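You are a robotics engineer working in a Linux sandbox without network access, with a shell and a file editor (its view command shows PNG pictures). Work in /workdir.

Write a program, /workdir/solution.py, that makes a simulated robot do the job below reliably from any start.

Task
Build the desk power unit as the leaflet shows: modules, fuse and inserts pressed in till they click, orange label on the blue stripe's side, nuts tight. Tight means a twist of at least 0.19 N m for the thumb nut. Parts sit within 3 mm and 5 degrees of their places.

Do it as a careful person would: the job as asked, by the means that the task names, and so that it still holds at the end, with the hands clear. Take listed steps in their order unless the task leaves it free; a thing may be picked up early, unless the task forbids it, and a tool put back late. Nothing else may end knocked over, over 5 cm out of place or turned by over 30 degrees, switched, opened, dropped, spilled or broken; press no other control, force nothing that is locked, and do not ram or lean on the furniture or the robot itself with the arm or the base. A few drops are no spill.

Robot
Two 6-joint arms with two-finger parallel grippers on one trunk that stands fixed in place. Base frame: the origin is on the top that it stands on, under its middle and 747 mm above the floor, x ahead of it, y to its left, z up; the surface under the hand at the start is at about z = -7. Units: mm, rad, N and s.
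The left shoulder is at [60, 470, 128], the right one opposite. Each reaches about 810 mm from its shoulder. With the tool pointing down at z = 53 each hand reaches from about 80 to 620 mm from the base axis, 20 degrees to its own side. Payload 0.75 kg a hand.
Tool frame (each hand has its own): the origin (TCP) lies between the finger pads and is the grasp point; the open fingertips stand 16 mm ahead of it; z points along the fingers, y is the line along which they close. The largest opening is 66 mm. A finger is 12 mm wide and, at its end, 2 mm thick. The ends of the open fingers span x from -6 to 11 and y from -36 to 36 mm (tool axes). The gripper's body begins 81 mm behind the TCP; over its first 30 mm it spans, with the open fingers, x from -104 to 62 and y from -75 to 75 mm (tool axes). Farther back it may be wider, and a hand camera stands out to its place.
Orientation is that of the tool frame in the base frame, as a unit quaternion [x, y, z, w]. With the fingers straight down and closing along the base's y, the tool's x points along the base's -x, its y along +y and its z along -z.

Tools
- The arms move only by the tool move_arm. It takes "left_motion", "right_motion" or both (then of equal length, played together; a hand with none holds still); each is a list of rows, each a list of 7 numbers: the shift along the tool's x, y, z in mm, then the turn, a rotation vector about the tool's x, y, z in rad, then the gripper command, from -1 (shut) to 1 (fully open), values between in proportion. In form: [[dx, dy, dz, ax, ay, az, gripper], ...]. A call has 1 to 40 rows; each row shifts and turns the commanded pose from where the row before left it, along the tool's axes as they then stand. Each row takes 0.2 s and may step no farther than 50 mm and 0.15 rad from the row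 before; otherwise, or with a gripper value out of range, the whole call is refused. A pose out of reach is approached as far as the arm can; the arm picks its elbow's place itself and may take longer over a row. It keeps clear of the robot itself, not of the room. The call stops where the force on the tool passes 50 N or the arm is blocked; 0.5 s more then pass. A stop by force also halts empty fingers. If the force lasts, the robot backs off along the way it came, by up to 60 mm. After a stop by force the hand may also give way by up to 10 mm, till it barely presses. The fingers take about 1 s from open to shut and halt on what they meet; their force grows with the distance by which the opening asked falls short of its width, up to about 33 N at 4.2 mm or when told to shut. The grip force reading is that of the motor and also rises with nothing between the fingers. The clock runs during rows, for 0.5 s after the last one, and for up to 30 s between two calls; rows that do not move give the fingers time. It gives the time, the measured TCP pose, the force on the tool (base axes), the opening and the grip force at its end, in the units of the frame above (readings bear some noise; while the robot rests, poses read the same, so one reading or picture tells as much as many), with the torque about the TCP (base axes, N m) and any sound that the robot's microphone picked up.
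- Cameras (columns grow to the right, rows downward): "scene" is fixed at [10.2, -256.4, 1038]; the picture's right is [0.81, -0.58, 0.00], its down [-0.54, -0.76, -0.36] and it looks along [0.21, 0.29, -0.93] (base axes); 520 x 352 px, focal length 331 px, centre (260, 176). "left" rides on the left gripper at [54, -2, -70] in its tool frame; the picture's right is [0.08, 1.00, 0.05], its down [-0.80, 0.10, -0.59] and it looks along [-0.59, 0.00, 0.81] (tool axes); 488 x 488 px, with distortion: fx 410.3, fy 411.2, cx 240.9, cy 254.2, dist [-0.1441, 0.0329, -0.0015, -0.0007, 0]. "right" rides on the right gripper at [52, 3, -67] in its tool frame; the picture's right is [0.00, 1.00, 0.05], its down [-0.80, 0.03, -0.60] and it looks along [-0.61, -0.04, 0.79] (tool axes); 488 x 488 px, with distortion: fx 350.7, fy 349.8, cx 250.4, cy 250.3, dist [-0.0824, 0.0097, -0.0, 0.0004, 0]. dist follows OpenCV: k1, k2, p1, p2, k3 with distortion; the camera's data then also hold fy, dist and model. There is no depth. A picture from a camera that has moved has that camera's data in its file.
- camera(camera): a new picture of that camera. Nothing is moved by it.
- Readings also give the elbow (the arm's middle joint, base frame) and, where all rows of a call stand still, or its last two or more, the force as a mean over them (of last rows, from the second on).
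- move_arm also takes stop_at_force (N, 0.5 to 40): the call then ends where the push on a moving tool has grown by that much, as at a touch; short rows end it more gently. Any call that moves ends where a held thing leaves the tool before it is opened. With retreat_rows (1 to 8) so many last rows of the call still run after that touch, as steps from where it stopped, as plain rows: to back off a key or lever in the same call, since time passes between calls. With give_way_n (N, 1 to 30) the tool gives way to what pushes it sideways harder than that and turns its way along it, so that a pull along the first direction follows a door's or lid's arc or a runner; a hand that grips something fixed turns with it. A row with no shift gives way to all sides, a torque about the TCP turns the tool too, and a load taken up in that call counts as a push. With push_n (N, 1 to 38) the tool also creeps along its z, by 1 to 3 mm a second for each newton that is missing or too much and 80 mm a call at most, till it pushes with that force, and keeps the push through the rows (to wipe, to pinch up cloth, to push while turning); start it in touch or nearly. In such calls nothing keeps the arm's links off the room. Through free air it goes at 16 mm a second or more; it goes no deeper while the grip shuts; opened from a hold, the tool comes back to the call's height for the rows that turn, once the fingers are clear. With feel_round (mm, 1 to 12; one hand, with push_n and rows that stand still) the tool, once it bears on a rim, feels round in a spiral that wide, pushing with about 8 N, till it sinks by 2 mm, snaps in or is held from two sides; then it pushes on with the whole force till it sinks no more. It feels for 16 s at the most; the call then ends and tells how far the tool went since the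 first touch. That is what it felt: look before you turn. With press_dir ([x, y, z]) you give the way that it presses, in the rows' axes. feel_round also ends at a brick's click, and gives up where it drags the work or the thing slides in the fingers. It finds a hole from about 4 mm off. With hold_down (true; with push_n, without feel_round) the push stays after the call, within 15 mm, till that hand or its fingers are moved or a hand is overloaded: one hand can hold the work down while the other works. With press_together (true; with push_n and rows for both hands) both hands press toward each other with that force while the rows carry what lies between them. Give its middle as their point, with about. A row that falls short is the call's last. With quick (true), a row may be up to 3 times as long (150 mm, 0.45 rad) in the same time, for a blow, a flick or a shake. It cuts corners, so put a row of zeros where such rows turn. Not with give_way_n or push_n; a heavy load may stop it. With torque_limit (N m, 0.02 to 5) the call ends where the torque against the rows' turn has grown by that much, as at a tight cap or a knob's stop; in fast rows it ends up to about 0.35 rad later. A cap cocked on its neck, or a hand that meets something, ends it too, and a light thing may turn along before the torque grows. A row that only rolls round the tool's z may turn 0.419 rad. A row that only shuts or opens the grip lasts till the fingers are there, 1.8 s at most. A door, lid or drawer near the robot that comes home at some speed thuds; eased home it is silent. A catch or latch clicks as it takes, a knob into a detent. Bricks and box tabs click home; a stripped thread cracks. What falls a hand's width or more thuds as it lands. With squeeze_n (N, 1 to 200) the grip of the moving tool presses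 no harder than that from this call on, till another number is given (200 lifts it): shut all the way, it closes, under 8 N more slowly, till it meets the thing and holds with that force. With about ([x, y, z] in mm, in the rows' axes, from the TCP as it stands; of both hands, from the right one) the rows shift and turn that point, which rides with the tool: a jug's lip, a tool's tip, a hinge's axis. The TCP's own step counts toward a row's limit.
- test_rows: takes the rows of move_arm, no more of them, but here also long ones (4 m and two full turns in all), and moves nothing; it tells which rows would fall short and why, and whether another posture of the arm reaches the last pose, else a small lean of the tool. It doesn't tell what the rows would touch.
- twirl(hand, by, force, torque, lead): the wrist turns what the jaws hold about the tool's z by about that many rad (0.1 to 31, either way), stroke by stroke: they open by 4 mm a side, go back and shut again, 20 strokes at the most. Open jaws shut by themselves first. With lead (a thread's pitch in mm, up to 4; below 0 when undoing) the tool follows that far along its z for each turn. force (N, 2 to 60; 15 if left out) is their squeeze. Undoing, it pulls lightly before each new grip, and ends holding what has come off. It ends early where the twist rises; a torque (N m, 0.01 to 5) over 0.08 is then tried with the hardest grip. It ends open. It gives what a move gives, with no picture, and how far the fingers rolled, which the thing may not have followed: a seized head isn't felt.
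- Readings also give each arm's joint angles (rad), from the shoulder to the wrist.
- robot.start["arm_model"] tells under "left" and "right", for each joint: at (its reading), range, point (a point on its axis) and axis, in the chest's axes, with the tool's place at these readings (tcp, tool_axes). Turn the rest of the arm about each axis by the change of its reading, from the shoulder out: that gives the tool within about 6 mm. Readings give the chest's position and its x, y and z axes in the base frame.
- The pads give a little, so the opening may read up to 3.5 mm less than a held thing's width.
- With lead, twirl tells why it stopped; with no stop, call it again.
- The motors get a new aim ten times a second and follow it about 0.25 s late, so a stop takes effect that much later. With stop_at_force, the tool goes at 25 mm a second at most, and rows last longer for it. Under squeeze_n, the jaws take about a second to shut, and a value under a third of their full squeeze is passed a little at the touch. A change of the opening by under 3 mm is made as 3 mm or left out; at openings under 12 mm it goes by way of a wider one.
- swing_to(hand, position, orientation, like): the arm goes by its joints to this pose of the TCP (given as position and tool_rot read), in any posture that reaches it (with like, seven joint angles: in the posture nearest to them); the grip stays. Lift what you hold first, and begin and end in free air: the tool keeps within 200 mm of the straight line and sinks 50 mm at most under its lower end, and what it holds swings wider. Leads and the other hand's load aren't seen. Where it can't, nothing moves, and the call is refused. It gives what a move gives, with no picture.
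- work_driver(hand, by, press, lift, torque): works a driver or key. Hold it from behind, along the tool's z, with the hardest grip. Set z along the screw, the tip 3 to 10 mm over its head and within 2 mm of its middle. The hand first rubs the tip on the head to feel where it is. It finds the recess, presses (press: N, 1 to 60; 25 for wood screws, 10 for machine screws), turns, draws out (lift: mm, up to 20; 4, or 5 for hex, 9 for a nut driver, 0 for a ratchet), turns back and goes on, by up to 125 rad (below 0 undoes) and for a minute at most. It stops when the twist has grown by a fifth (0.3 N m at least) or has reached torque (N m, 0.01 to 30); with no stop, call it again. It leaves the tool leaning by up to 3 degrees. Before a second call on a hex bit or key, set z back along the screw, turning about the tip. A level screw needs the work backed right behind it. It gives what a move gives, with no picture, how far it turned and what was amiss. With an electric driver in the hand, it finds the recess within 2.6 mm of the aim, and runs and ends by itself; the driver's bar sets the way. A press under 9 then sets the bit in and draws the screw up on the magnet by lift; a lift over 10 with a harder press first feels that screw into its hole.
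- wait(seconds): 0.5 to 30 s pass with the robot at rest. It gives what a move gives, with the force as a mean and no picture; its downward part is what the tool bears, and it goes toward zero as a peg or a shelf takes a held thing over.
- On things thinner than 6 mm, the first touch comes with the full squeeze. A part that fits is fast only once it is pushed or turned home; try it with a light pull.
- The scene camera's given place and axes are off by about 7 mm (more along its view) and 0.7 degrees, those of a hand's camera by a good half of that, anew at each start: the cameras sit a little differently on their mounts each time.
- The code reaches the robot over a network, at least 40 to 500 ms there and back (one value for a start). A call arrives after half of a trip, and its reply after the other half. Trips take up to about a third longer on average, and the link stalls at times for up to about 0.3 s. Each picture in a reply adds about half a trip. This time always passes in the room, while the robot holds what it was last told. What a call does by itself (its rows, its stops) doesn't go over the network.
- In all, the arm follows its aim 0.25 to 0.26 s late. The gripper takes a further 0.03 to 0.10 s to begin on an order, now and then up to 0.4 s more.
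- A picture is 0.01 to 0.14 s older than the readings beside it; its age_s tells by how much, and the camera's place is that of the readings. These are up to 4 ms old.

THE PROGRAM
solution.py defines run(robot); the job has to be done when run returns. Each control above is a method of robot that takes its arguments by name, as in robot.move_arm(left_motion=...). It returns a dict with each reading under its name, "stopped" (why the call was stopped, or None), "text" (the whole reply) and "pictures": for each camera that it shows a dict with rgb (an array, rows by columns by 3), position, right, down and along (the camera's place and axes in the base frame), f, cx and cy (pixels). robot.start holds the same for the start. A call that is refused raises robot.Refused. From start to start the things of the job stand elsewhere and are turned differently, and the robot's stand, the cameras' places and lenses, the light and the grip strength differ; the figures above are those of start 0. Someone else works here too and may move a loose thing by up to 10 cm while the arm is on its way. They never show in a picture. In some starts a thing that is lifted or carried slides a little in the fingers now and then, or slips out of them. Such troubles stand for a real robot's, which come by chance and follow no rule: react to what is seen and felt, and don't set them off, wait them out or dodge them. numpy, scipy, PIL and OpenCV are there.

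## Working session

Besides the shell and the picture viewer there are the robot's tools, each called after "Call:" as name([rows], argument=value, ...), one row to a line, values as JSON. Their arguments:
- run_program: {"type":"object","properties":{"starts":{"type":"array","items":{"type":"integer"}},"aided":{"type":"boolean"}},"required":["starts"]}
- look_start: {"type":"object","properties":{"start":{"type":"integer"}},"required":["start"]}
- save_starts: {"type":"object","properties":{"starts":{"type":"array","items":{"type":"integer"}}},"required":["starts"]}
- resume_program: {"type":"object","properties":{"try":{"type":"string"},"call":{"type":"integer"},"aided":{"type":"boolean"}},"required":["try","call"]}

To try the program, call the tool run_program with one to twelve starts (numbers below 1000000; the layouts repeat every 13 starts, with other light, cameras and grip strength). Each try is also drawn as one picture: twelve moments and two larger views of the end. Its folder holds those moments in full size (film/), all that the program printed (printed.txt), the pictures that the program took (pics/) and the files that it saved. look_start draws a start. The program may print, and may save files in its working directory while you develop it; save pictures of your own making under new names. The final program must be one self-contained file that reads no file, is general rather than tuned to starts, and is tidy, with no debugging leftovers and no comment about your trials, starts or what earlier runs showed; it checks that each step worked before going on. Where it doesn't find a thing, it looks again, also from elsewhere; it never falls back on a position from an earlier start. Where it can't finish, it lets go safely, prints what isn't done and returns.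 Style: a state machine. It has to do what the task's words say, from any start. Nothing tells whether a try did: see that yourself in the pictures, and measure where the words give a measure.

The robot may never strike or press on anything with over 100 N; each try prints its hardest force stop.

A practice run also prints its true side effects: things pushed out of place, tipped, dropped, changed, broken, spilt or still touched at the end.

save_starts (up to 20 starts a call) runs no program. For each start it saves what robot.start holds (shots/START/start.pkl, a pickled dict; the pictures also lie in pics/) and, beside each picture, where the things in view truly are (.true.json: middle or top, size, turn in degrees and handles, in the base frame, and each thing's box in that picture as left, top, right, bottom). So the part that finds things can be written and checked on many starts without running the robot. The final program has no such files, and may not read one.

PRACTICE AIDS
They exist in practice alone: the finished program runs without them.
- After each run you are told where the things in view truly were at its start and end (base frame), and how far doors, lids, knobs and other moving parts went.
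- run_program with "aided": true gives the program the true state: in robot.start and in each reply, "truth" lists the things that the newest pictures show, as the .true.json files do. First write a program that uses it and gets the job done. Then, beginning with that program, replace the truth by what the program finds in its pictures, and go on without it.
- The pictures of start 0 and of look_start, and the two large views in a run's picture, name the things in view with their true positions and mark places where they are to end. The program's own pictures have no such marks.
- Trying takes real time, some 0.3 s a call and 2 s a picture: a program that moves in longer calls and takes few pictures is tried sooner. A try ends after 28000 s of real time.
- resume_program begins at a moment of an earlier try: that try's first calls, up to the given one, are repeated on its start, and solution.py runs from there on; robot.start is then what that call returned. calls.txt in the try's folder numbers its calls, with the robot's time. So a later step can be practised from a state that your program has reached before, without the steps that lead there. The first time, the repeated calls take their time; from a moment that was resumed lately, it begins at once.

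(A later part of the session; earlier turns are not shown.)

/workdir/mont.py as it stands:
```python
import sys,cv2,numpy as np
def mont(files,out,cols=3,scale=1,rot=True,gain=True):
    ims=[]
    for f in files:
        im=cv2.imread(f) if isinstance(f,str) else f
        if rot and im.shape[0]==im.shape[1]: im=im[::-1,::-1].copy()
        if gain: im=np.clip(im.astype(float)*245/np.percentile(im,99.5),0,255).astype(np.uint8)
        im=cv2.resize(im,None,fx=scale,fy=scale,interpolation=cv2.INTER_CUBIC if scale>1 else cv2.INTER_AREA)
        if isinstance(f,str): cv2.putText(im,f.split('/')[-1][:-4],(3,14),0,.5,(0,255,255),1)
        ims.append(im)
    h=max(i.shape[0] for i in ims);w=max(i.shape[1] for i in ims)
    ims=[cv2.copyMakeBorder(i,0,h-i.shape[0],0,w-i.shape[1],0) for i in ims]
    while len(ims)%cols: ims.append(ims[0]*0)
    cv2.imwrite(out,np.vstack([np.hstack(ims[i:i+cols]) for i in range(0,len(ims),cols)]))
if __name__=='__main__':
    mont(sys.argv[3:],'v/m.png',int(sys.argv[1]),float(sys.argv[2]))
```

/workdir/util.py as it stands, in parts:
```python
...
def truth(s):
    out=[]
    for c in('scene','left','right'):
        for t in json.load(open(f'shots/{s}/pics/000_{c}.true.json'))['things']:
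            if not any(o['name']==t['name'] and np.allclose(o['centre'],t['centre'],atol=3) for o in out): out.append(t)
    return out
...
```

```bash
cd /workdir; cat src/a_geometry.py src/b_shape.py src/d_picture.py
```

```text
import functools
import itertools

import cv2
import numpy as np
from scipy.spatial.transform import Rotation

# --------------------------------------------------------------------------------------
# Geometry: a pose is a 4 x 4 matrix, lengths are in mm and angles in rad.
# --------------------------------------------------------------------------------------

DEG = np.pi / 180
X, Y, Z = np.eye(3)


def shift(x=0.0, y=0.0, z=0.0):
    pose = np.eye(4)
    pose[:3, 3] = x, y, z
    return pose


def turn(vector):
    pose = np.eye(4)
    pose[:3, :3] = cv2.Rodrigues(np.asarray(vector, float))[0]
    return pose


def grow(scale):
    return np.diag([scale, scale, scale, 1.0])


def nudge(v):
    """The pose given by a shift and a rotation vector."""
    pose = turn(v[3:6])
    pose[:3, 3] = v[:3]
    return pose


def rotvec(pose):
    return Rotation.from_matrix(pose[:3, :3]).as_rotvec()


def unnudge(pose):
    return np.r_[pose[:3, 3], rotvec(pose)]


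def inv(pose):
    return np.linalg.inv(pose)


def apply(pose, points):
    return np.asarray(points, float) @ pose[:3, :3].T + pose[:3, 3]


def place(pose):
    return pose[:3, 3].copy()


def upright(point, yaw):
    return shift(*point) @ turn(Z * yaw)


def bearing(v):
    return float(np.arctan2(v[1], v[0]))


def yaw_of(pose):
    return bearing(pose[:3, 0])


def wrap(angle, period=2 * np.pi):
    return (angle + period / 2) % period - period / 2


def norm(v):
    return np.linalg.norm(v, axis=-1)


def unit(v):
    return v / np.maximum(norm(v), 1e-9)[..., None]


def jacobian(function, x, step=1e-5):
    """The function's value at x and its slopes there."""
    value = function(x)
    return value, np.stack([(function(x + d) - value) / step for d in np.eye(len(x)) * step], -1)
# --------------------------------------------------------------------------------------
# Shapes: the edges that a thing shows, and the solids that hide what is behind it.
# --------------------------------------------------------------------------------------


class Shape:
    """Edges are rows of start, end, the normals of the two faces, and which side is darker."""

    def __init__(self):
        self.edges = np.zeros((0, 13))
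        self.boxes = []
        self.drums = []

    def edge(self, a, b, face=(0, 0, 0), other=(0, 0, 0), dark=0):
        self.edges = np.vstack([self.edges, [*a, *b, *face, *other, dark]])
        return self

    def outline(self, corners, face=Z, dark=0):
        """A figure on a face; dark is 1 where its inside is darker and -1 where lighter."""
        for a, b in zip(corners, np.roll(corners, -1, 0)):
            self.edge(a, b, face, face, dark)
        return self

    def rectangle(self, x, y, z, width, depth, dark=0):
        signs = (-1, -1), (1, -1), (1, 1), (-1, 1)
        return self.outline([(x + i * width / 2, y + j * depth / 2, z) for i, j in signs], Z, dark)

    def circle(self, x, y, z, radius, dark=0):
        return self.outline(ring(16) * radius * 1.013 + (x, y, z), Z, dark)

    def box(self, x, y, width, depth, foot, top, seen=True):
        middle = np.array([x, y, (foot + top) / 2])
        half = np.array([width, depth, top - foot]) / 2
        self.boxes.append((middle - half, middle + half))
        for (a, b, c), i, j in itertools.product(((X, Y, Z), (Y, Z, X), (Z, X, Y)), (-1, 1), (-1, 1)):
            if seen:
                corner = middle + (i * b + j * c) * half
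                self.edge(corner - a * half, corner + a * half, i * b, j * c)
        return self

    def drum(self, x, y, radius, foot, top, rims=True):
        self.drums.append((x, y, radius, foot, top))
        spokes = ring(24)
        for a, b in zip(spokes, np.roll(spokes, -1, 0)):
            for z, face in ((foot, -Z), (top, Z)) if rims else ():
                self.edge(a * radius * 1.009 + (x, y, z), b * radius * 1.009 + (x, y, z), face, unit(a + b))
        return self

    def edges_from(self, eye):
        """All edges, with the drums' sides as they show from the eye."""
        sides = []
        for x, y, radius, foot, top in self.drums:
            away = eye[:2] - (x, y)
            spread = np.arccos(min(1.0, radius / norm(away)))
            for angle in (bearing(away) - spread, bearing(away) + spread):
                at = x + radius * np.cos(angle), y + radius * np.sin(angle)
                sides.append([*at, foot, *at, top, *np.zeros(7)])
        return np.vstack([self.edges, *sides])

    def hides(self, eye, points, margin):
        """Which points lie behind the solids, these being swollen by the margin."""
        ray = points - eye + 1e-9
        hidden = np.zeros(len(points), bool)
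        for low, high in self.boxes:
            a, b = (low - margin - eye) / ray, (high + margin - eye) / ray
            hidden |= np.maximum(np.minimum(a, b).max(1), 0) < np.minimum(np.maximum(a, b).min(1), 1)
        for x, y, radius, foot, top in self.drums:
            off, flat = eye[:2] - (x, y), ray[:, :2]
            square = (flat ** 2).sum(1)
            nearest = -(flat @ off) / square
            half = np.sqrt(np.maximum(nearest ** 2 - (off @ off - (radius + margin) ** 2) / square, 0))
            a, b = (foot - margin - eye[2]) / ray[:, 2], (top + margin - eye[2]) / ray[:, 2]
            enter = np.maximum(np.maximum(np.minimum(a, b), nearest - half), 0)
            hidden |= enter < np.minimum(np.minimum(np.maximum(a, b), nearest + half), 1)
        return hidden


def ring(count):
    angles = np.arange(count) * 2 * np.pi / count
    return np.stack([np.cos(angles), np.sin(angles), 0 * angles], 1)
# --------------------------------------------------------------------------------------
# Pictures, and fitting shapes to the edges in them.
# --------------------------------------------------------------------------------------


def sample(image, pixels):
    grid = pixels.astype(np.float32).reshape(len(pixels), -1, 2)
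    found = cv2.remap(image, grid, None, cv2.INTER_LINEAR, borderMode=cv2.BORDER_REPLICATE)
    return found.reshape(pixels.shape[:-1] + image.shape[2:])


class Picture:
    def __init__(self, data):
        self.rgb = np.asarray(data["rgb"], np.float32)
        self.size = np.array(self.rgb.shape[1::-1])
        self.focal = np.array([data["f"], data.get("fy", data["f"])])
        self.centre = np.array([data["cx"], data["cy"]]) - 0.5
        self.lens = np.asarray(data.get("dist", np.zeros(5)), float)
        self.pose = np.eye(4)
        axes = np.column_stack([data["right"], data["down"], data["along"]])
        self.pose[:3, :3] = Rotation.from_matrix(axes).as_matrix()
        self.pose[:3, 3] = data["position"]
        self.covered = np.zeros(self.rgb.shape[:2], np.uint8)

    def project(self, points):
        """Pixels of points in the camera's frame."""
        depth = np.maximum(points[..., 2], 1.0)
        x, y = points[..., 0] / depth, points[..., 1] / depth
        k1, k2, p1, p2, _ = self.lens
        r = np.minimum(x * x + y * y, 2.0)
        k = 1 + k1 * r + k2 * r * r
        bent = x * k + 2 * p1 * x * y + p2 * (r + 2 * x * x), y * k + p1 * (r + 2 * y * y) + 2 * p2 * x * y
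        return np.stack(bent, -1) * self.focal + self.centre

    def rays(self, pixels):
        matrix = np.array([[self.focal[0], 0, self.centre[0]], [0, self.focal[1], self.centre[1]], [0, 0, 1]])
        flat = cv2.undistortPoints(np.asarray(pixels, float).reshape(-1, 1, 2), matrix, self.lens)[:, 0]
        return np.column_stack([flat, np.ones(len(flat))])

    def shows(self, points, border=4):
        pixels = self.project(points)
        inside = (points[..., 2] > 20) & ((pixels > border) & (pixels < self.size - 1 - border)).all(-1)
        at = np.clip(pixels, 0, self.size - 1).round().astype(int)
        return inside & (self.covered[at[..., 1], at[..., 0]] == 0)

    def edge_maps(self):
        """At half size, how much of a sharp edge is near each pixel, for each of eight directions."""
        smooth = cv2.GaussianBlur(self.rgb, (0, 0), 0.9)
        du, dv = (cv2.Sobel(smooth, -1, *order) / 4 for order in ((1, 0), (0, 1)))
        size = np.sqrt((du * du + dv * dv).mean(2))
        angle = np.arctan2(2 * (du * dv).sum(2), (du * du - dv * dv).sum(2)) / 2
        ridge = cv2.morphologyEx(size, cv2.MORPH_TOPHAT, np.ones((7, 7), np.uint8))
        contrast = ridge / (smooth.mean(2) + 60)
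        strength = contrast ** 2 / (contrast ** 2 + 0.03 ** 2) * (self.covered == 0)
        maps = []
        for direction in np.arange(8) * np.pi / 8:
            near = (strength * np.cos(angle - direction) ** 12).astype(np.float32)
            near = cv2.GaussianBlur(cv2.dilate(near, np.ones((3, 3), np.uint8)), (0, 0), 1.0)
            maps.append(near[::2, ::2].copy())
        return maps


class Trace:
    """Points along the edges that a shape would show in a picture from a given view."""

    def __init__(self, picture, shape, view, screens=(), spacing=6.0):
        eye = place(inv(view))
        edges = shape.edges_from(eye)
        a, b = edges[:, :3], edges[:, 3:6]
        length = norm(picture.project(apply(view, a)) - picture.project(apply(view, b)))
        counts = np.clip(length / spacing, 1, 90).astype(int)
        index = np.repeat(np.arange(len(edges)), counts)
        part = np.concatenate([(np.arange(n) + 0.75) / (n + 0.5) for n in counts])
        points = a[index] + (b - a)[index] * part[:, None]
        to_eye = unit(eye - points)
        first, second = (edges[index, 6:9] * to_eye).sum(1), (edges[index, 9:12] * to_eye).sum(1)
        keep = (np.maximum(first, second) >= 0) & ~shape.hides(eye, points, -0.15)
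        self.whole = int(keep.sum())
        keep &= picture.shows(apply(view, points))
        for other, other_view in screens:
            into = inv(other_view) @ view
            keep &= ~other.hides(apply(into, eye), apply(into, points), 0.8)
        self.picture, self.index, self.part, self.points = picture, index[keep], part[keep], points[keep]
        self.dark = edges[self.index, 12]
        self.pixels = picture.project(apply(view, self.points))
        ahead = picture.project(apply(view, self.points + 0.05 * unit(b - a)[self.index]))
        self.along = unit(ahead - self.pixels)
        self.across = self.along[:, ::-1] * (-1, 1)
        self.share = np.minimum(length[self.index] / spacing, 1.0)
        self.offsets = self.strengths = np.zeros((0, 4))

    def search(self, reach):
        """Finds the four strongest steps in colour across the edge at each point."""
        if not len(self.points):
            return self
        steps = np.arange(-reach - 2, reach + 3.0)
        spread = self.along[:, None, None] * np.array([-2, -1, 0, 1, 2.0])[:, None] * self.share[:, None, None, None]
        grid = self.pixels[:, None, None] + self.across[:, None, None] * steps[:, None, None] + spread
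        colours = sample(self.picture.rgb, grid).mean(2)
        change = colours[:, 2:] - colours[:, :-2]
        size = norm(change) / np.sqrt(3)
        before, here, after = size[:, :-2], size[:, 1:-1], size[:, 2:]
        peak = (here >= before) & (here > after) & (change[:, 1:-1].sum(2) * self.dark[:, None] >= 0)
        contrast = here / (colours[:, 2:-2].mean(2) + 60)
        strength = peak * contrast ** 2 / (contrast ** 2 + 0.04 ** 2)
        offset = steps[2:-2] + peak * 0.5 * (after - before) / np.maximum(2 * here - before - after, 1e-3)
        best = np.argsort(-strength, 1)[:, :4]
        self.offsets, self.strengths = np.take_along_axis(offset, best, 1), np.take_along_axis(strength, best, 1)
        return self

    def slide(self, reach):
        """The best score within so many pixels, and the turn of the camera's frame that leads there."""
        half = reach // 2
        total = np.zeros((2 * half + 1, 2 * half + 1), np.float32)
        maps = [np.pad(m, half) for m in self.picture.edge_maps]
        directions = np.round(np.arctan2(self.across[:, 1], self.across[:, 0]) * 8 / np.pi).astype(int) % 8
        for (u, v), direction, share in zip(np.round(self.pixels / 2).astype(int), directions, self.share):
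            total += share * maps[direction][v:v + 2 * half + 1, u:u + 2 * half + 1]
        _, best, _, at = cv2.minMaxLoc(total)
        middle = self.pixels.mean(0) if len(self.pixels) else self.picture.centre
        was, now = unit(self.picture.rays([middle, middle + 2 * (np.array(at) - half)]))
        return best / (self.share.sum() + 3), turn(np.cross(was, now))

    def moved(self, view):
        """How far the points go across their edges when seen from another view."""
        return ((self.picture.project(apply(view, self.points)) - self.pixels) * self.across).sum(1)

    def pull(self, moved, blur):
        """For each point, the way to the step that it likely belongs to, and the weight of that."""
        gaps = self.offsets - moved[:, None]
        odds = self.strengths * np.exp(-0.5 * (gaps / blur) ** 2)
        total = odds.sum(1) + 1e-12
        return (odds * gaps).sum(1) / total, self.share * total / (total + 0.15)

    def support(self, view, blur=1.0):
        gaps = self.offsets - self.moved(view)[:, None]
        return (self.strengths * np.exp(-0.5 * (gaps / blur) ** 2)).max(1)


class Fit:
    """Finds the numbers x at which the shapes, seen from views(x), lie on the picture's edges."""

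    def __init__(self, picture, shapes, views, x, prior, reach=6, screens=()):
        x = np.array(x, float)
        for reach in (reach, max(3, reach // 2), 3):
            seen = list(zip(shapes, views(x)))
            traces = [Trace(picture, *one, [s for s in seen if s is not one] + list(screens)).search(reach)
                      for one in seen]
            cuts = np.cumsum([len(t.points) for t in traces])

            def everything(v):
                return np.concatenate([t.moved(view) for t, view in zip(traces, views(v))] + [prior(v)])

            base, slopes = jacobian(everything, x)
            step = np.zeros(len(x))
            for blur in np.geomspace(reach / 2, max(0.6, reach / 6), 6):
                *moved, doubt = np.split(base + slopes @ step, cuts)
                pulls = [t.pull(m, blur) for t, m in zip(traces, moved)]
                wanted = np.concatenate([p[0] for p in pulls] + [-doubt])
                weights = np.concatenate([p[1] / (0.5 + blur ** 2) for p in pulls] + [np.ones(len(doubt))])
                self.information = slopes.T @ (weights[:, None] * slopes)
                step += np.linalg.solve(self.information, slopes.T @ (weights * wanted))
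            x += step
        self.x, self.views, self.doubt = x, views(x), float(norm(prior(x)))
        self.evidence = slopes[:cuts[-1]].T @ (weights[:cuts[-1], None] * slopes[:cuts[-1]])
        self.traces = traces
        self.counts = [float(t.share.sum()) for t in traces]
        self.hits = [float(t.support(view) @ t.share) for t, view in zip(traces, self.views)]
        self.quality = sum(self.hits) / (sum(self.counts) + 3)
```

```bash
cd /workdir; cat src/e_arm.py; cat solution.py; cat dev.py; cat dims.py; cat ex.py | head -80
```

```text
# --------------------------------------------------------------------------------------
# The arms as their motors read them.
# --------------------------------------------------------------------------------------

DOWN = np.diag([-1.0, 1.0, -1.0, 1.0])
FULL_GAP = 66.0
DEAD_BAND = np.array([0.2, 1.25, 0.6, 0.3, 0.35, 0.3]) * DEG


class Trouble(Exception):
    """A step did not work out."""


class Arm:
    def __init__(self, robot, name):
        self.robot, self.name = robot, name
        model = robot.start["arm_model"][name]
        _, shoulder, _, elbow, _, wrist, _ = np.array(model["point"], float)
        self.side = -np.sign(shoulder[1])
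        self.shoulder = shoulder + robot.start["chest position"]
        self.upper, self.fore, self.hand = norm(np.diff([shoulder, elbow, wrist, model["tcp"]], axis=0))
        outward = turn(Z * self.side * model["at"][0])[:3, 0]
        self.bend = np.arctan2((elbow - shoulder) @ outward, (elbow - shoulder)[2]) - model["at"][1]
        self.low, self.high = np.delete(model["range"], 2, 0).T
        self.way = np.zeros(6)
        self.grip = 1.0
        self.sounds = ""
        self.read(robot.start)

    def read(self, reply):
        self.reading = shift(*reply[self.name + "_position"])
        self.reading[:3, :3] = Rotation.from_quat(reply[self.name + "_tool_rot"]).as_matrix()
        self.gap = reply[self.name + "_finger_gap"]
        self.force = np.array(reply.get(self.name + "_mean force", reply[self.name + "_contact_force"]))
        self.reply = reply

    def forward(self, q):
        """The tool's pose at the joint angles q."""
        base = turn(Z * self.side * q[0])
        fore = base @ turn(Y * (q[1] + q[2]))
        pose = fore @ turn(Z * self.side * q[3]) @ turn(Y * q[4]) @ turn(Z * self.side * q[5])
        upper = base[:3, 0] * np.sin(q[1] + self.bend) + Z * np.cos(q[1] + self.bend)
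        pose[:3, 3] = self.shoulder + upper * self.upper + fore[:3, 2] * self.fore + pose[:3, 2] * self.hand
        return pose

    def inverse(self, pose):
        """The joint angles for a pose; the elbow comes out straight where it is out of reach."""
        wrist = pose[:3, 3] - pose[:3, 2] * self.hand - self.shoulder
        cosine = (wrist @ wrist - self.upper ** 2 - self.fore ** 2) / (2 * self.upper * self.fore)
        elbow = np.arccos(min(1.0, max(-1.0, cosine)))
        lean = np.arctan2(np.hypot(wrist[0], wrist[1]), wrist[2])
        lean -= np.arctan2(self.fore * np.sin(elbow), self.upper + self.fore * np.cos(elbow))
        rest = (turn(Z * bearing(wrist)) @ turn(Y * (lean + elbow))).T @ pose
        return np.array([self.side * bearing(wrist), lean - self.bend, elbow + self.bend,
                         self.side * bearing(rest[:, 2]), np.arccos(min(1.0, rest[2, 2])),
                         self.side * np.arctan2(rest[2, 1], -rest[2, 0])])

    @property
    def joints(self):
        return self.inverse(self.reading)

    def slack(self, pose):
        """The least angle left to a joint's stop, to a straight elbow or to a straight wrist."""
        q = self.inverse(pose)
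        return min((q - self.low).min(), (self.high - q).min(), q[2] - self.bend - 0.2, q[4] - 0.25)

    def call(self, control, **options):
        self.read(getattr(self.robot, control)(**options))
        self.sounds += "".join(line for line in self.reply["text"].splitlines() if line.startswith("sound"))
        return self.reply

    def play(self, poses, **options):
        """Sends the steps between the poses as rows; tells whether all of them were run."""
        rows = [[*unnudge(inv(a) @ b).tolist(), self.grip] for a, b in zip(poses, poses[1:])]
        for first in range(0, len(rows), 40):
            if self.call("move_arm", **{self.name + "_motion": rows[first:first + 40]}, **options)["stopped"]:
                return False
        return True

    def follow(self, path, pace=40.0, rest=1, **options):
        """Leads the joints through the path, at so many mm a row, taking up friction where one turns back."""
        path = np.array([self.joints, *path])
        aims = [path[0] + self.way * DEAD_BAND / 2]
        for a, b in zip(path, path[1:]):
            way = np.where(abs(b - a) > 0.02 * DEG, np.sign(b - a), self.way)
            if len(aims) == 1 and (way != self.way).any():
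                aims.append(a + way * DEAD_BAND / 2)
            self.way = way
            aims.append(b + way * DEAD_BAND / 2)
        fine = np.vstack([np.linspace(a, b, 8, endpoint=False) for a, b in zip(aims, aims[1:])] + [aims[-1]])
        poses = [self.forward(q) for q in fine]
        steps = np.array([unnudge(inv(a) @ b) for a, b in zip(poses, poses[1:])])
        effort = np.r_[0, np.cumsum(np.maximum(norm(steps[:, :3]) / pace, norm(steps[:, 3:]) / min(0.135, pace / 100)))]
        count = int(np.ceil(effort[-1]))
        marks = np.r_[0, np.arange(count) + 0.6, count - 0.1, count] * effort[-1] / max(count, 1)
        rows = np.column_stack([np.interp(marks, effort, column) for column in fine.T])
        return self.play([self.forward(q) for q in [*rows, *rows[-1:].repeat(rest, 0)]], **options)

    def line(self, start, end):
        """Joint angles along the straight way between two poses."""
        twist = rotvec(inv(start) @ end)
        count = 1 + int(max(norm(place(end) - place(start)) / 15, norm(twist) / 0.15))
        return [self.inverse(shift(*(place(end) - place(start)) * t) @ start @ turn(twist * t))
                for t in np.arange(1, count + 1) / count]

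    def settle(self, pose, point=(0, 0, 10), within=0.4, tries=5):
        """Brings a point of the tool onto its place by small steps, sparing the shoulder a turn back."""
        def miss(q):
            now = self.forward(q)
            return np.r_[(apply(now, point) - apply(pose, point)) * (1, 1, 0.5),
                         rotvec(now @ inv(pose)) / DEG * (0.35, 0.35, 0.7)]

        for _ in range(tries):
            error, slopes = jacobian(miss, self.joints)
            if norm(error) < within:
                break
            cost = np.full(6, 0.25 / DEG)
            for _ in range(2):
                step = -np.linalg.solve(slopes.T @ slopes + np.diag(cost ** 2), slopes.T @ error)
                cost = np.where(step * self.way < 0, cost + 2.5 * DEAD_BAND ** 2 / DEG ** 3, cost)
            self.follow([self.joints + step], pace=max(2.0, norm(error) / 2), rest=0)

    def set_gap(self, gap, **options):
        self.grip = float(np.clip((gap - 33.2) / 32.8, -1, 1))
        self.play([self.reading] * 2, **options)
import sys; sys.path.insert(0,'/workdir')
from dev import *
from ex import Log
VIEWS=[(330,200,90),(300,60,0),(250,40,180),(200,200,-90),(280,330,-180),(330,430,-90),(300,400,0),(450,200,0),(500,350,90),(480,450,0)]
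def run(robot):
    robot=Log(robot);t0=time.time()
    A=[Arm(robot,h) for h in('left','right')]
    f=open('out.txt','w');rng=np.random.default_rng(1)
    a=A[1];a.follow([a.inverse(shift(300,-400,240)@DOWN)])
    for a in A:
        for x,y,yaw in [VIEWS[i] for i in(1,0,2,4,3,5,6,7,8,9)]:
            P=upright((x,-a.side*y,240),a.side*yaw*DEG)@DOWN
            a.follow([a.inverse(P)]);print('view',a.slack(P).round(2),unnudge(inv(P)@a.reading)*[1,1,1,57,57,57],a.reply['stopped'],file=f)
            robot.camera(camera=a.name)
        a.follow([a.inverse(shift(300,-a.side*400,240)@DOWN)])
    robot.camera(camera='scene')
    P0=shift(360,-60,130)@DOWN;a.follow([a.inverse(P0)])
    for i in range(5):
        P=shift(*rng.normal(0,2,3))@P0;o=[]
        for k in range(5):
            a.settle(P,tries=1);e=apply(a.reading,(0,0,10))-apply(P,(0,0,10));o.append('%.1f/%.1f/%.1f'%(norm(e[:2]),e[2],norm(rotvec(inv(P)@a.reading))/DEG))
        print(*o,end=' | down ',file=f)
        P=shift(z=-15)@a.reading;a.follow(a.line(a.reading,P),pace=4);print(apply(a.reading,(0,0,10))-apply(P,(0,0,10)),file=f)
        a.follow([a.inverse(shift(z=20)@P0),a.inverse(P0)],pace=15)
    print(time.time()-t0,file=f);f.close()
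# dev: load the src modules into one namespace
import glob as _g,sys as _s
_s.path.insert(0,'/workdir')
for _f in sorted(_g.glob('/workdir/src/*.py')): exec(compile(open(_f).read(),_f,'exec'),globals())
from ex import load
from mont import mont
import util,pickle,time
np.set_printoptions(precision=2,suppress=True,linewidth=170)
def draw(pic,items,k=2,crop=None,im=None):
    g=np.clip(pic.rgb*245/np.percentile(pic.rgb,99.5),0,255).astype(np.uint8)[:,:,::-1]
    im=cv2.resize(g,None,fx=k,fy=k,interpolation=cv2.INTER_CUBIC);P=[]
    for i,(sh,view) in enumerate(items):
        t=Trace(pic,sh,view,spacing=4);P.append(t.pixels)
        for u in t.pixels: cv2.circle(im,tuple((((u+.5)*k-.5)*16).astype(int)),14,[(0,255,0),(255,0,255),(0,255,255),(255,255,0)][i%4],-1,cv2.LINE_AA,4)
    if crop and len(P[0]):
        c=np.clip((P[0].mean(0)*k).astype(int),crop*k//2,np.array(im.shape[1::-1])-crop*k//2).astype(int);r=int(crop*k//2)
        im=im[c[1]-r:c[1]+r,c[0]-r:c[0]+r]
    return im
def tool(r,h):
    T=np.eye(4);T[:3,:3]=Rotation.from_quat(r[h+'_tool_rot']).as_matrix();T[:3,3]=r[h+'_position'];return T
def dimfit(make,d,dsig,obs,rounds=4,reach=4):
    """obs: list of [pic, viewfn(x), x, priorfn]; joint fit of dims d and per-picture x"""
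    d=np.array(d,float);d0=d.copy();dsig=np.array(dsig,float)
    for it in range(rounds):
        sh=make(d);shs=[make(d+e) for e in np.eye(len(d))*1e-3]
        H=np.diag(1/dsig**2);g=(d0-d)/dsig**2;Q=[]
        blur=max(.8,reach/2*.6**it)
        for o in obs:
            pic,vf,x,pr=o[:4]
            v=vf(x);t=Trace(pic,sh,v,spacing=4).search(int(max(3,blur*2.5)));eye=place(inv(v))
            if len(t.points)<5: continue
            def mv(s):
                e=s.edges_from(eye)[t.index];P=e[:,:3]+(e[:,3:6]-e[:,:3])*t.part[:,None]
                return ((pic.project(apply(v,P))-t.pixels)*t.across).sum(1)
            Jd=np.stack([mv(s)/1e-3 for s in shs],1)
            m,Jx=jacobian(lambda y:t.moved(vf(y)),x);p,Jp=jacobian(pr,x)
            r,w=t.pull(m,blur)
            A=Jx.T@(w[:,None]*Jx)+Jp.T@Jp;B=Jx.T@(w[:,None]*Jd);a=Jx.T@(w*r)-Jp.T@p
            H+=Jd.T@(w[:,None]*Jd)-B.T@np.linalg.solve(A,B);g+=Jd.T@(w*r)-B.T@np.linalg.solve(A,a)
            Q.append((o,A,B,a,t.support(v).mean()))
        s=np.linalg.solve(H,g);d+=s
        for o,A,B,a,_ in Q: o[2]=o[2]+np.linalg.solve(A,a-B@s)
    print('dims',d,'\n  +-',np.sqrt(np.diag(inv(H))),'q %.2f'%np.mean([q[-1] for q in Q]))
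    return d
def plot(series,w=500,h=330,title=''):
    im=np.full((h,w,3),255,np.uint8);A=np.vstack([np.c_[x,y] for x,y in series]);lo,hi=A.min(0),A.max(0);hi=np.maximum(hi,lo+1e-6)
    f=lambda P:np.c_[35+(P[:,0]-lo[0])/(hi[0]-lo[0])*(w-45),h-20-(P[:,1]-lo[1])/(hi[1]-lo[1])*(h-35)].astype(np.int32)
    for t in np.linspace(0,1,5):
        v=lo+(hi-lo)*t;u=f(v[None])[0];cv2.line(im,(35,u[1]),(w,u[1]),(220,)*3);cv2.putText(im,'%.2f'%v[1],(0,u[1]),0,.35,0);cv2.putText(im,'%.1f'%v[0],(u[0]-15,h-5),0,.35,0)
    for i,(x,y) in enumerate(series):
        c=[(200,0,0),(0,0,220),(0,150,0),(200,0,200),(0,140,200),(0,0,0)][i%6];P=f(np.c_[x,y]);cv2.polylines(im,[P],False,c,1,cv2.LINE_AA)
        for u in P: cv2.circle(im,tuple(u),2,c,-1)
    cv2.putText(im,title,(40,12),0,.45,0);return im
from dev import *
import sys
def nobox(s): s.boxes[0][1][2]-=4;return s
Shape.nobox=nobox
def trough(d):
    L,W,H,bx,by,p,sx,sr,st,gl,gw,g0,g1,s0,s1,sl=d
    s=Shape().box(0,0,L,W,0,H).box(-L/2-gl/2,0,gl,gw,g0,g1)
    for i in range(6): s.rectangle((i-2.5)*p,0,H,bx,by)
    for i in(-1,1): s.drum(i*sx,0,sr,H,st,rims=False)
    s.outline([(-sl,-W/2,s0),(sl,-W/2,s0),(sl,-W/2,s1),(-sl,-W/2,s1)],-Y,1)
    return s
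def module(d): return Shape().box(0,0,d[0],d[0],d[1],d[2]).box(0,0,d[3],d[4],1,d[1])
def switch(d):
    s=module(d);w,l,z0,z1=d[5:]
    return s.outline([(-w/2,-l/2,z0),(w/2,-l/2,z0),(w/2,l/2,z1),(-w/2,l/2,z1)])
def fusem(d): return module(d).rectangle(0,0,d[2],d[5],d[6],1)
def socket(d): return module(d).circle(0,0,d[2],d[5]).circle(d[6],0,d[8],d[7],1).circle(-d[6],0,d[8],d[7],1).nobox()
def data(d): return module(d).rectangle(d[5],d[6],d[2],d[7],d[8],1).rectangle(-d[5],d[6],d[2],d[7],d[8],1).rectangle(0,d[9],d[2],d[10],d[11],1)
def charger(d): return module(d).rectangle(0,d[5],d[2],d[6],d[7],-1).rectangle(0,-d[5],d[2],d[6],d[7],-1)
def frame(d):
    L,W,H,wl,ww,hx,hr=d
    return Shape().box(0,0,L,W,0,H).rectangle(0,0,H,wl,ww).circle(hx,0,H,hr).circle(-hx,0,H,hr)
def nut(d): return Shape().drum(0,0,d[0],d[1],13.7).circle(0,0,13.7,d[2],1)
def insert(d): return Shape().box(0,0,d[0],d[1],d[2],d[3]).box(0,0,d[4],d[5],d[6],d[2])
def fuse(d): return Shape().drum(0,0,d[0],d[1],d[2]).drum(0,0,d[3],3,d[1],rims=False)
M=[44.1,30,42.2,39,35];MS=[.01,3,.01,3,3]
K={'socket trough':(trough,[338,56.5,36.5,40.2,36.2,45.3,153,3,64,8.5,31,7.5,29,4.2,9.5,165],[.01,1,3,3,3,2,3,1,.01,2,5,5,5,3,3,5]),
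'switch module':(switch,M+[18,27.4,46.4,44],MS+[3]*4),'fuse module':(fusem,M+[8,8],MS+[2,2]),
'socket module':(socket,M+[18.9,9.3,2.5,40],MS+[2]*4),'data module':(data,M+[10.3,4.5,15,17,-14,37,8],MS+[2]*7),
'charger module':(charger,M+[9,14,7],MS+[2]*3),'cover frame':(frame,[338,57,12,271,45.5,152,3.5],[.01,1,2,3,2,3,1]),
'thumb nut':(nut,[12,4.5,3],[1,2,1]),'network insert':(insert,[16.8,18.6,17.6,29.4,14.2,15.7,1.5],[1,1,2,.01,2,2,3]),'fuse carrier':(fuse,[8.4,19,30.3,3.4],[.01,2,.01,1])}
def tpose(t):
    T=upright(t['centre'],t['yaw']*DEG)
    if t['name']=='socket trough': T=T@shift(4.5)
    if t['tilt']>60: T=T@turn(Y*t['tilt']*DEG*(-1 if t['name'][0]=='n' else 1))
    return T@shift(z=-t['size'][2]/2)
def pictures(runs):
    for d in runs:
        name=None
        for n,k,r in load(d):
            if n in('move_arm','start'): last=r
            if n=='note' and k[0]=='pic': name=k[1]
            if n=='camera' and k['camera']!='scene': h=k['camera'];yield h,Picture(r['pictures'][h]),last,name
def cover(p,V,gap):
    for sg in(-1,1):
        P=np.array([(-30,7.8,-62),(-18.5,4.6,-30),(-2,0,15.7),(8,0,15.7),(8,1.6,15.7),(13.1,13,-10),(17,22,-26),(24,45,-40),(0,45,-62)],float);P[:,1]=(P[:,1]+gap/2)*sg
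        cv2.fillPoly(p.covered,[p.project(apply(V,P)).round().astype(np.int32)],1)
    p.covered=cv2.dilate(p.covered,np.ones((9,9),np.uint8))
def fingers(gap,d=[-18.47,-1.94,8.06,15.64,1.62,13.14,13.03,-.1]):
    s=Shape()
    for sg in(-1,1):
        P=np.array([(d[0],4.61,-30),(d[1],0,d[3]),(d[2],0,d[3]),(d[2],d[4],d[3]),(d[5],d[6],-10)])
        P[:,1]=(P[:,1]+gap/2+d[7])*sg
        for a,b in zip(P,P[1:]): s.edge(a,b,dark=-sg)
    return s
def mount(p,V,gap):
    vf=lambda x:nudge(x)@V;sh=fingers(gap);t=Trace(p,sh,V).search(40);_,J=jacobian(lambda x:t.moved(vf(x)),np.zeros(6))
    G=np.array(list(itertools.product(np.arange(-8,8.1,.8),np.arange(-8,8.1,.8),np.arange(-12,12.1,1.5))))
    sc=(t.strengths**2*np.exp(-.5*((t.offsets-(G@J[:,:3].T)[:,:,None])/3)**2)).max(2).sum(1)
    return Fit(p,[sh],lambda x:[vf(x)],np.r_[G[sc.argmax()],0,0,0],lambda x:x/[2.2,2.2,4.4,.007,.007,.007],10)
if __name__=='__main__':
    PP=list(pictures(['runs/004_start0','runs/006_start0']));T=util.truth(0);st=util.start(0)
    MV={}
    for h in('left','right'):
        p=Picture(st['pictures'][h]);MV[h]=mount(p,inv(p.pose)@tool(st,h),66).views[0]
    for h,p,r,n in PP[-39:]+list(pictures(['runs/007_start10'])):
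        if r[h+'_finger_gap']>10 and 'mount' in sys.argv: f=mount(p,inv(p.pose)@tool(r,h),r[h+'_finger_gap']);print(h,r[h+'_finger_gap'],f.x*[1,1,1,57,57,57],unnudge(inv(p.pose)@tool(r,h))*[1,1,1,57,57,57],'%.2f'%f.quality)
    if 'mount' in sys.argv: sys.exit()
    for h,p,r,n in PP: cover(p,MV[h],r[h+'_finger_gap'])
    ims=[];out={}
    for name,(mk,d,ds) in K.items():
        obs=[];sh=mk(d)
        for h,p,r,n in PP:
            if not(n==name or (n is None and name in('socket trough','cover frame'))): continue
            H=tool(r,h);t=min((t for t in T if t['name']==name),key=lambda t:norm(place(H)-t['centre']));O=tpose(t)
            if len(Trace(p,sh,MV[h]@inv(H)@O).points)<(20 if n==name else 120): continue
            C=[]
            for a,z in itertools.product((-6,-4,-2,0,2,4,6),(-12,-8,-4,0,4,8)):
                V=MV[h]@inv(H@turn(Z*a*DEG)@shift(z=z))@O;s,R=Trace(p,sh,V).slide(70);C.append((s,R@V))
            V=max(C,key=lambda c:c[0])[1]
            vf=lambda x,h=h,H=H,O=O:MV[h]@inv(H@nudge(x))@O
            x=unnudge(inv(H)@O@inv(V)@MV[h]);pr=lambda x:x/[10,10,10,.08,.08,.08]
            f=Fit(p,[sh],lambda x:[vf(x)],x,pr,12)
            obs.append([p,vf,f.x,pr,h,r])
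        print(name,len(obs))
        d=dimfit(mk,d,ds,obs,8,8);sh=mk(d)
        for o in obs: f=Fit(o[0],[sh],lambda x:[o[1](x)],o[2],o[3],10);o[2]=f.x
        d=dimfit(mk,d,ds,obs,5,4);sh=mk(d)
        out[name]=[(o[4],o[5],o[2],Fit(o[0],[sh],lambda x:[o[1](x)],o[2],o[3],3).quality) for o in obs]
        for o in obs[:{'network insert':6,'fuse module':2}.get(name,0)]: ims.append(cv2.resize(draw(o[0],[(sh,o[1](o[2]))],crop=400 if d[0]>100 else 220 if d[0]>40 else 130),(440,440)))
    pickle.dump(out,open('/tmp/out.pkl','wb'))
    mont(ims,'v/m.png',4,.85,rot=False,gain=False)
# exploration helpers
import pickle,time
from kin import *
class Log:
    def __init__(s,robot): s.r=robot;s.start=robot.start;s.Refused=robot.Refused;s.f=open('log.pkl','wb');s.put('start',{},robot.start)
    def put(s,n,k,r):
        import cv2
        r=dict(r);r['pictures']={c:{**p,'rgb':cv2.imencode('.png',p['rgb'])[1]} for c,p in r.get('pictures',{}).items()}
        pickle.dump((n,k,r),s.f);s.f.flush()
    def note(s,*a): pickle.dump(('note',a,{}),s.f)
    def __getattr__(s,n):
        def f(**k):
            r=getattr(s.r,n)(**k);s.put(n,k,r);return r
        return f
def load(d):
    import cv2
    out=[];f=open(d+'/log.pkl','rb')
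    while True:
        try: x=pickle.load(f)
        except Exception: return out
        for p in x[2].get('pictures',{}).values(): p['rgb']=cv2.imdecode(p['rgb'],1)
        out.append(x)
class Arm:
    def __init__(s,robot,h):
        s.robot=robot;s.h=h;s.r=robot.start;s.cmd=pose(s.r,h);s.g=1
    def play(s,poses,g=None,**k):
        if g is not None: s.g=g
        rows=[];p,R=s.cmd
        for q,Q in poses:
            rows.append([float(x) for x in [*(R.T@(q-p)),*Rot.from_matrix(R.T@Q).as_rotvec(),s.g]]);p,R=q,Q
        for i in range(0,len(rows),40):
            s.r=s.robot.move_arm(**{s.h+'_motion':rows[i:i+40]},**k)
            if s.r['stopped']: print('STOP',s.r['stopped']);break
        s.cmd=(p,R);s.robot.note('cmd',s.h,p,R)
        return s.r
    def line(s,p1,R1=None,g=None,step=30,astep=.13,rest=0,**k):
        p0,R0=s.cmd;p1=np.array(p1,float)
        if R1 is None: R1=R0
        rv=Rot.from_matrix(R0.T@R1).as_rotvec()
        n=int(max(1,np.ceil(np.linalg.norm(p1-p0)/step),np.ceil(np.linalg.norm(rv)/astep)))
        P=[(p0+(p1-p0)*t,R0@Rot.from_rotvec(rv*t).as_matrix()) for t in np.arange(1,n+1)/n]
        return s.play(P+P[-1:]*rest,g,**k)
    def ok(s,p,R):
        q=ik(s.h,np.array(p,float),R)
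        return q is not None and (q>LO+.05).all() and (q<HI-.05).all() and q[2]>.55
    def joint(s,p,R,g=None,rest=0):
        q0=ik(s.h,*s.cmd);q1=ik(s.h,np.array(p,float),R)
        n=1
        while True:
            P=[fk(s.h,q0+(q1-q0)*t) for t in np.arange(n+1)/n]
            if all(np.linalg.norm(a[0]-b[0])<40 and Rot.from_matrix(a[1].T@b[1]).magnitude()<.145 for a,b in zip(P,P[1:])): break
            n+=1
        return s.play(P[1:]+P[-1:]*rest,g)
    def pose(s): return pose(s.r,s.h)
    def q(s): return joints(s.r,s.h)
    def pic(s): return s.robot.camera(camera=s.h)
```

View /workdir/start0/pics/000_scene.png

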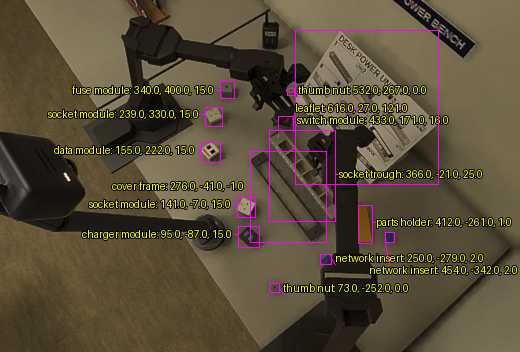

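```bash
cd /workdir; cat mont.py util.py; ls runs/011_start1 runs/011_start1/pics | head -70; python3 mont.py 5 0.6 $(ls runs/011_start1/pics/*.png | grep -v scene | head -22 | tail -20); cat runs/011_start1/out.txt; python3 -c "
import util
for t in util.truth(0): print(t)"
```

```text
import sys,cv2,numpy as np
def mont(files,out,cols=3,scale=1,rot=True,gain=True):
    ims=[]
    for f in files:
        im=cv2.imread(f) if isinstance(f,str) else f
        if rot and im.shape[0]==im.shape[1]: im=im[::-1,::-1].copy()
        if gain: im=np.clip(im.astype(float)*245/np.percentile(im,99.5),0,255).astype(np.uint8)
        im=cv2.resize(im,None,fx=scale,fy=scale,interpolation=cv2.INTER_CUBIC if scale>1 else cv2.INTER_AREA)
        if isinstance(f,str): cv2.putText(im,f.split('/')[-1][:-4],(3,14),0,.5,(0,255,255),1)
        ims.append(im)
    h=max(i.shape[0] for i in ims);w=max(i.shape[1] for i in ims)
    ims=[cv2.copyMakeBorder(i,0,h-i.shape[0],0,w-i.shape[1],0) for i in ims]
    while len(ims)%cols: ims.append(ims[0]*0)
    cv2.imwrite(out,np.vstack([np.hstack(ims[i:i+cols]) for i in range(0,len(ims),cols)]))
if __name__=='__main__':
    mont(sys.argv[3:],'v/m.png',int(sys.argv[1]),float(sys.argv[2]))
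import json,pickle,numpy as np,cv2
def truth(s):
    out=[]
    for c in('scene','left','right'):
        for t in json.load(open(f'shots/{s}/pics/000_{c}.true.json'))['things']:
            if not any(o['name']==t['name'] and np.allclose(o['centre'],t['centre'],atol=3) for o in out): out.append(t)
    return out
def start(s): return pickle.load(open(f'shots/{s}/start.pkl','rb'))
def proj(p,X):
    X=np.asarray(X,float)
    R=np.array([p['right'],p['down'],p['along']])
    c=(X-np.array(p['position']))@R.T
    x,y=c[...,0]/c[...,2],c[...,1]/c[...,2]
    d=p.get('dist')
    if d is not None:
        r=x*x+y*y;k=1+d[0]*r+d[1]*r*r
        x,y=x*k+2*d[2]*x*y+d[3]*(r+2*x*x),y*k+d[2]*(r+2*y*y)+2*d[3]*x*y
    return np.stack([x*p['f']+p['cx'],y*p.get('fy',p['f'])+p['cy']],-1)
runs/011_start1:
calls.txt
film
film.png
log.pkl
out.txt
pics
printed.txt
solution.py

runs/011_start1/pics:
000_left.json
000_left.png
000_right.json
000_right.png
000_scene.json
000_scene.png
003_left.json
003_left.png
006_left.json
006_left.png
008_left.json
008_left.png
011_left.json
011_left.png
014_left.json
014_left.png
016_left.json
016_left.png
019_left.json
019_left.png
021_left.json
021_left.png
024_left.json
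024_left.png
026_left.json
026_left.png
030_right.json
030_right.png
033_right.json
033_right.png
035_right.json
035_right.png
038_right.json
038_right.png
041_right.json
041_right.png
043_right.json
043_right.png
046_right.json
046_right.png
048_right.json
048_right.png
051_right.json
051_right.png
053_right.json
053_right.png
056_scene.json
056_scene.png
view 0.41 [-0.5  -0.4   2.8  -0.57  0.34  0.11] None
view 0.57 [-0.1  -0.5  -0.8  -0.08 -0.56 -0.32] None
view 0.42 [ 0.3  -1.4   2.3   0.57  0.23 -0.23] None
view 0.48 [ 0.   -0.2  -1.4  -1.14  0.23  0.46] None
view 0.39 [ 0.4  -1.5   3.3  -0.   -0.81 -0.16] None
view 0.61 [ 1.    2.1   0.2  -0.32  0.81  0.16] None
view 0.6 [-0.7   1.6   0.2   0.   -0.11 -0.11] None
view 0.41 [ 0.   -0.7   5.3  -0.23  0.68  0.23] None
view 0.46 [-1.    2.   -0.4  -0.16 -0.   -0.32] None
view 0.52 [1.1  0.5  0.3  0.57 0.11 0.23] None
view 0.41 [-3.6   0.6   6.2   0.91 -0.11  0.46] None
view 0.57 [ 0.    2.6  -1.1  -0.08 -0.08 -0.16] None
view 0.42 [ 2.3   0.5   2.1  -0.57  0.34  0.34] None
view 0.48 [-0.5   0.3  -1.7   1.03 -0.23 -0.11] None
view 0.39 [ 0.5  -0.9   5.   -0.08 -0.56 -0.32] None
view 0.6 [-0.4  -1.6  -0.5   0.16  1.13  0.16] None
view 0.6 [ 0.1  -2.   -0.8   0.23 -0.11  0.46] None
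view 0.41 [-1.3   1.8   5.2   0.46  0.34 -0.46] None
view 0.46 [-2.4   0.7   1.9  -0.48 -0.16  0.16] None
view 0.52 [-0.4  -1.4   0.   -0.11 -0.11 -0.46] None
0.7/0.0/1.0 1.2/0.1/0.8 0.7/-0.1/0.6 0.8/-3.1/0.8 1.6/-0.6/0.4 | down [-0.14  0.34  4.  ]
0.5/-0.9/0.7 0.9/0.5/0.4 0.3/-1.0/0.3 0.6/0.3/0.4 1.5/0.3/0.4 | down [1.44 0.6  3.2 ]
0.9/-0.7/0.3 0.6/-0.4/0.4 2.0/0.4/0.4 1.1/-1.0/0.5 1.2/1.3/0.1 | down [-0.4 -0.5  1. ]
1.0/-1.2/0.3 0.8/0.3/0.3 0.9/-0.2/0.4 0.5/-0.6/0.4 0.5/-0.4/0.3 | down [-0.6  1.9  4.7]
0.4/-0.1/0.7 2.4/3.0/0.3 3.8/-2.9/1.6 2.3/1.4/0.4 0.5/0.7/0.5 | down [-0.12 -0.04  1.3 ]
107.49438333511353
{'name': 'socket trough', 'centre': [366.0, -21.0, 25.0], 'size': [347.0, 57.0, 64.0], 'yaw': -91.0, 'tilt': 0, 'foot_top_z': [-7.0, 57.0], 'box': [269, 130, 335, 221]}
{'name': 'cover frame', 'centre': [276.0, -41.0, -1.0], 'size': [338.0, 57.0, 12.0], 'yaw': -90.0, 'tilt': 0, 'foot_top_z': [-7.0, 5.0], 'box': [250, 151, 326, 242]}
{'name': 'switch module', 'centre': [433.0, 171.0, 16.0], 'size': [44.0, 44.0, 46.0], 'yaw': -51.0, 'tilt': 0, 'foot_top_z': [-7.0, 39.0], 'box': [278, 116, 293, 130]}
{'name': 'fuse module', 'centre': [340.0, 400.0, 15.0], 'size': [44.0, 44.0, 42.0], 'yaw': 49.0, 'tilt': 0, 'foot_top_z': [-7.0, 36.0], 'box': [220, 81, 234, 98]}
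{'name': 'socket module', 'centre': [239.0, 330.0, 15.0], 'size': [44.0, 44.0, 42.0], 'yaw': 171.0, 'tilt': 0, 'foot_top_z': [-7.0, 36.0], 'box': [205, 107, 222, 126]}
{'name': 'socket module', 'centre': [141.0, -7.0, 15.0], 'size': [44.0, 44.0, 42.0], 'yaw': 27.0, 'tilt': 0, 'foot_top_z': [-7.0, 36.0], 'box': [237, 197, 255, 217]}
{'name': 'data module', 'centre': [155.0, 222.0, 15.0], 'size': [44.0, 44.0, 42.0], 'yaw': -85.0, 'tilt': 0, 'foot_top_z': [-7.0, 36.0], 'box': [201, 142, 220, 162]}
{'name': 'charger module', 'centre': [95.0, -87.0, 15.0], 'size': [44.0, 44.0, 42.0], 'yaw': -168.0, 'tilt': 0, 'foot_top_z': [-7.0, 36.0], 'box': [238, 226, 259, 247]}
{'name': 'fuse carrier', 'centre': [443.0, -106.0, 2.0], 'size': [17.0, 17.0, 30.0], 'yaw': -71.0, 'tilt': 91, 'foot_top_z': [-7.0, 11.0]}
{'name': 'network insert', 'centre': [250.0, -279.0, 2.0], 'size': [17.0, 19.0, 29.0], 'yaw': 4.0, 'tilt': 85, 'foot_top_z': [-8.0, 12.0], 'box': [320, 254, 331, 264]}
{'name': 'network insert', 'centre': [454.0, -342.0, 2.0], 'size': [17.0, 19.0, 29.0], 'yaw': -122.0, 'tilt': 85, 'foot_top_z': [-8.0, 12.0], 'box': [385, 232, 394, 242]}
{'name': 'thumb nut', 'centre': [532.0, 267.0, 0.0], 'size': [26.0, 24.0, 14.0], 'yaw': -74.0, 'tilt': 0, 'foot_top_z': [-7.0, 7.0], 'box': [287, 88, 294, 95]}
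{'name': 'thumb nut', 'centre': [73.0, -252.0, 0.0], 'size': [26.0, 24.0, 14.0], 'yaw': -60.0, 'tilt': 0, 'foot_top_z': [-7.0, 7.0], 'box': [270, 283, 279, 292]}
{'name': 'parts holder', 'centre': [412.0, -261.0, 1.0], 'size': [118.0, 43.0, 16.0], 'yaw': -124.0, 'tilt': 180, 'foot_top_z': [-7.0, 9.0], 'box': [358, 205, 372, 243]}
{'name': 'leaflet', 'centre': [616.0, 27.0, 121.0], 'size': [404.0, 185.0, 255.0], 'yaw': -90.0, 'tilt': 0, 'foot_top_z': [-7.0, 248.0], 'box': [295, 30, 438, 184]}
```

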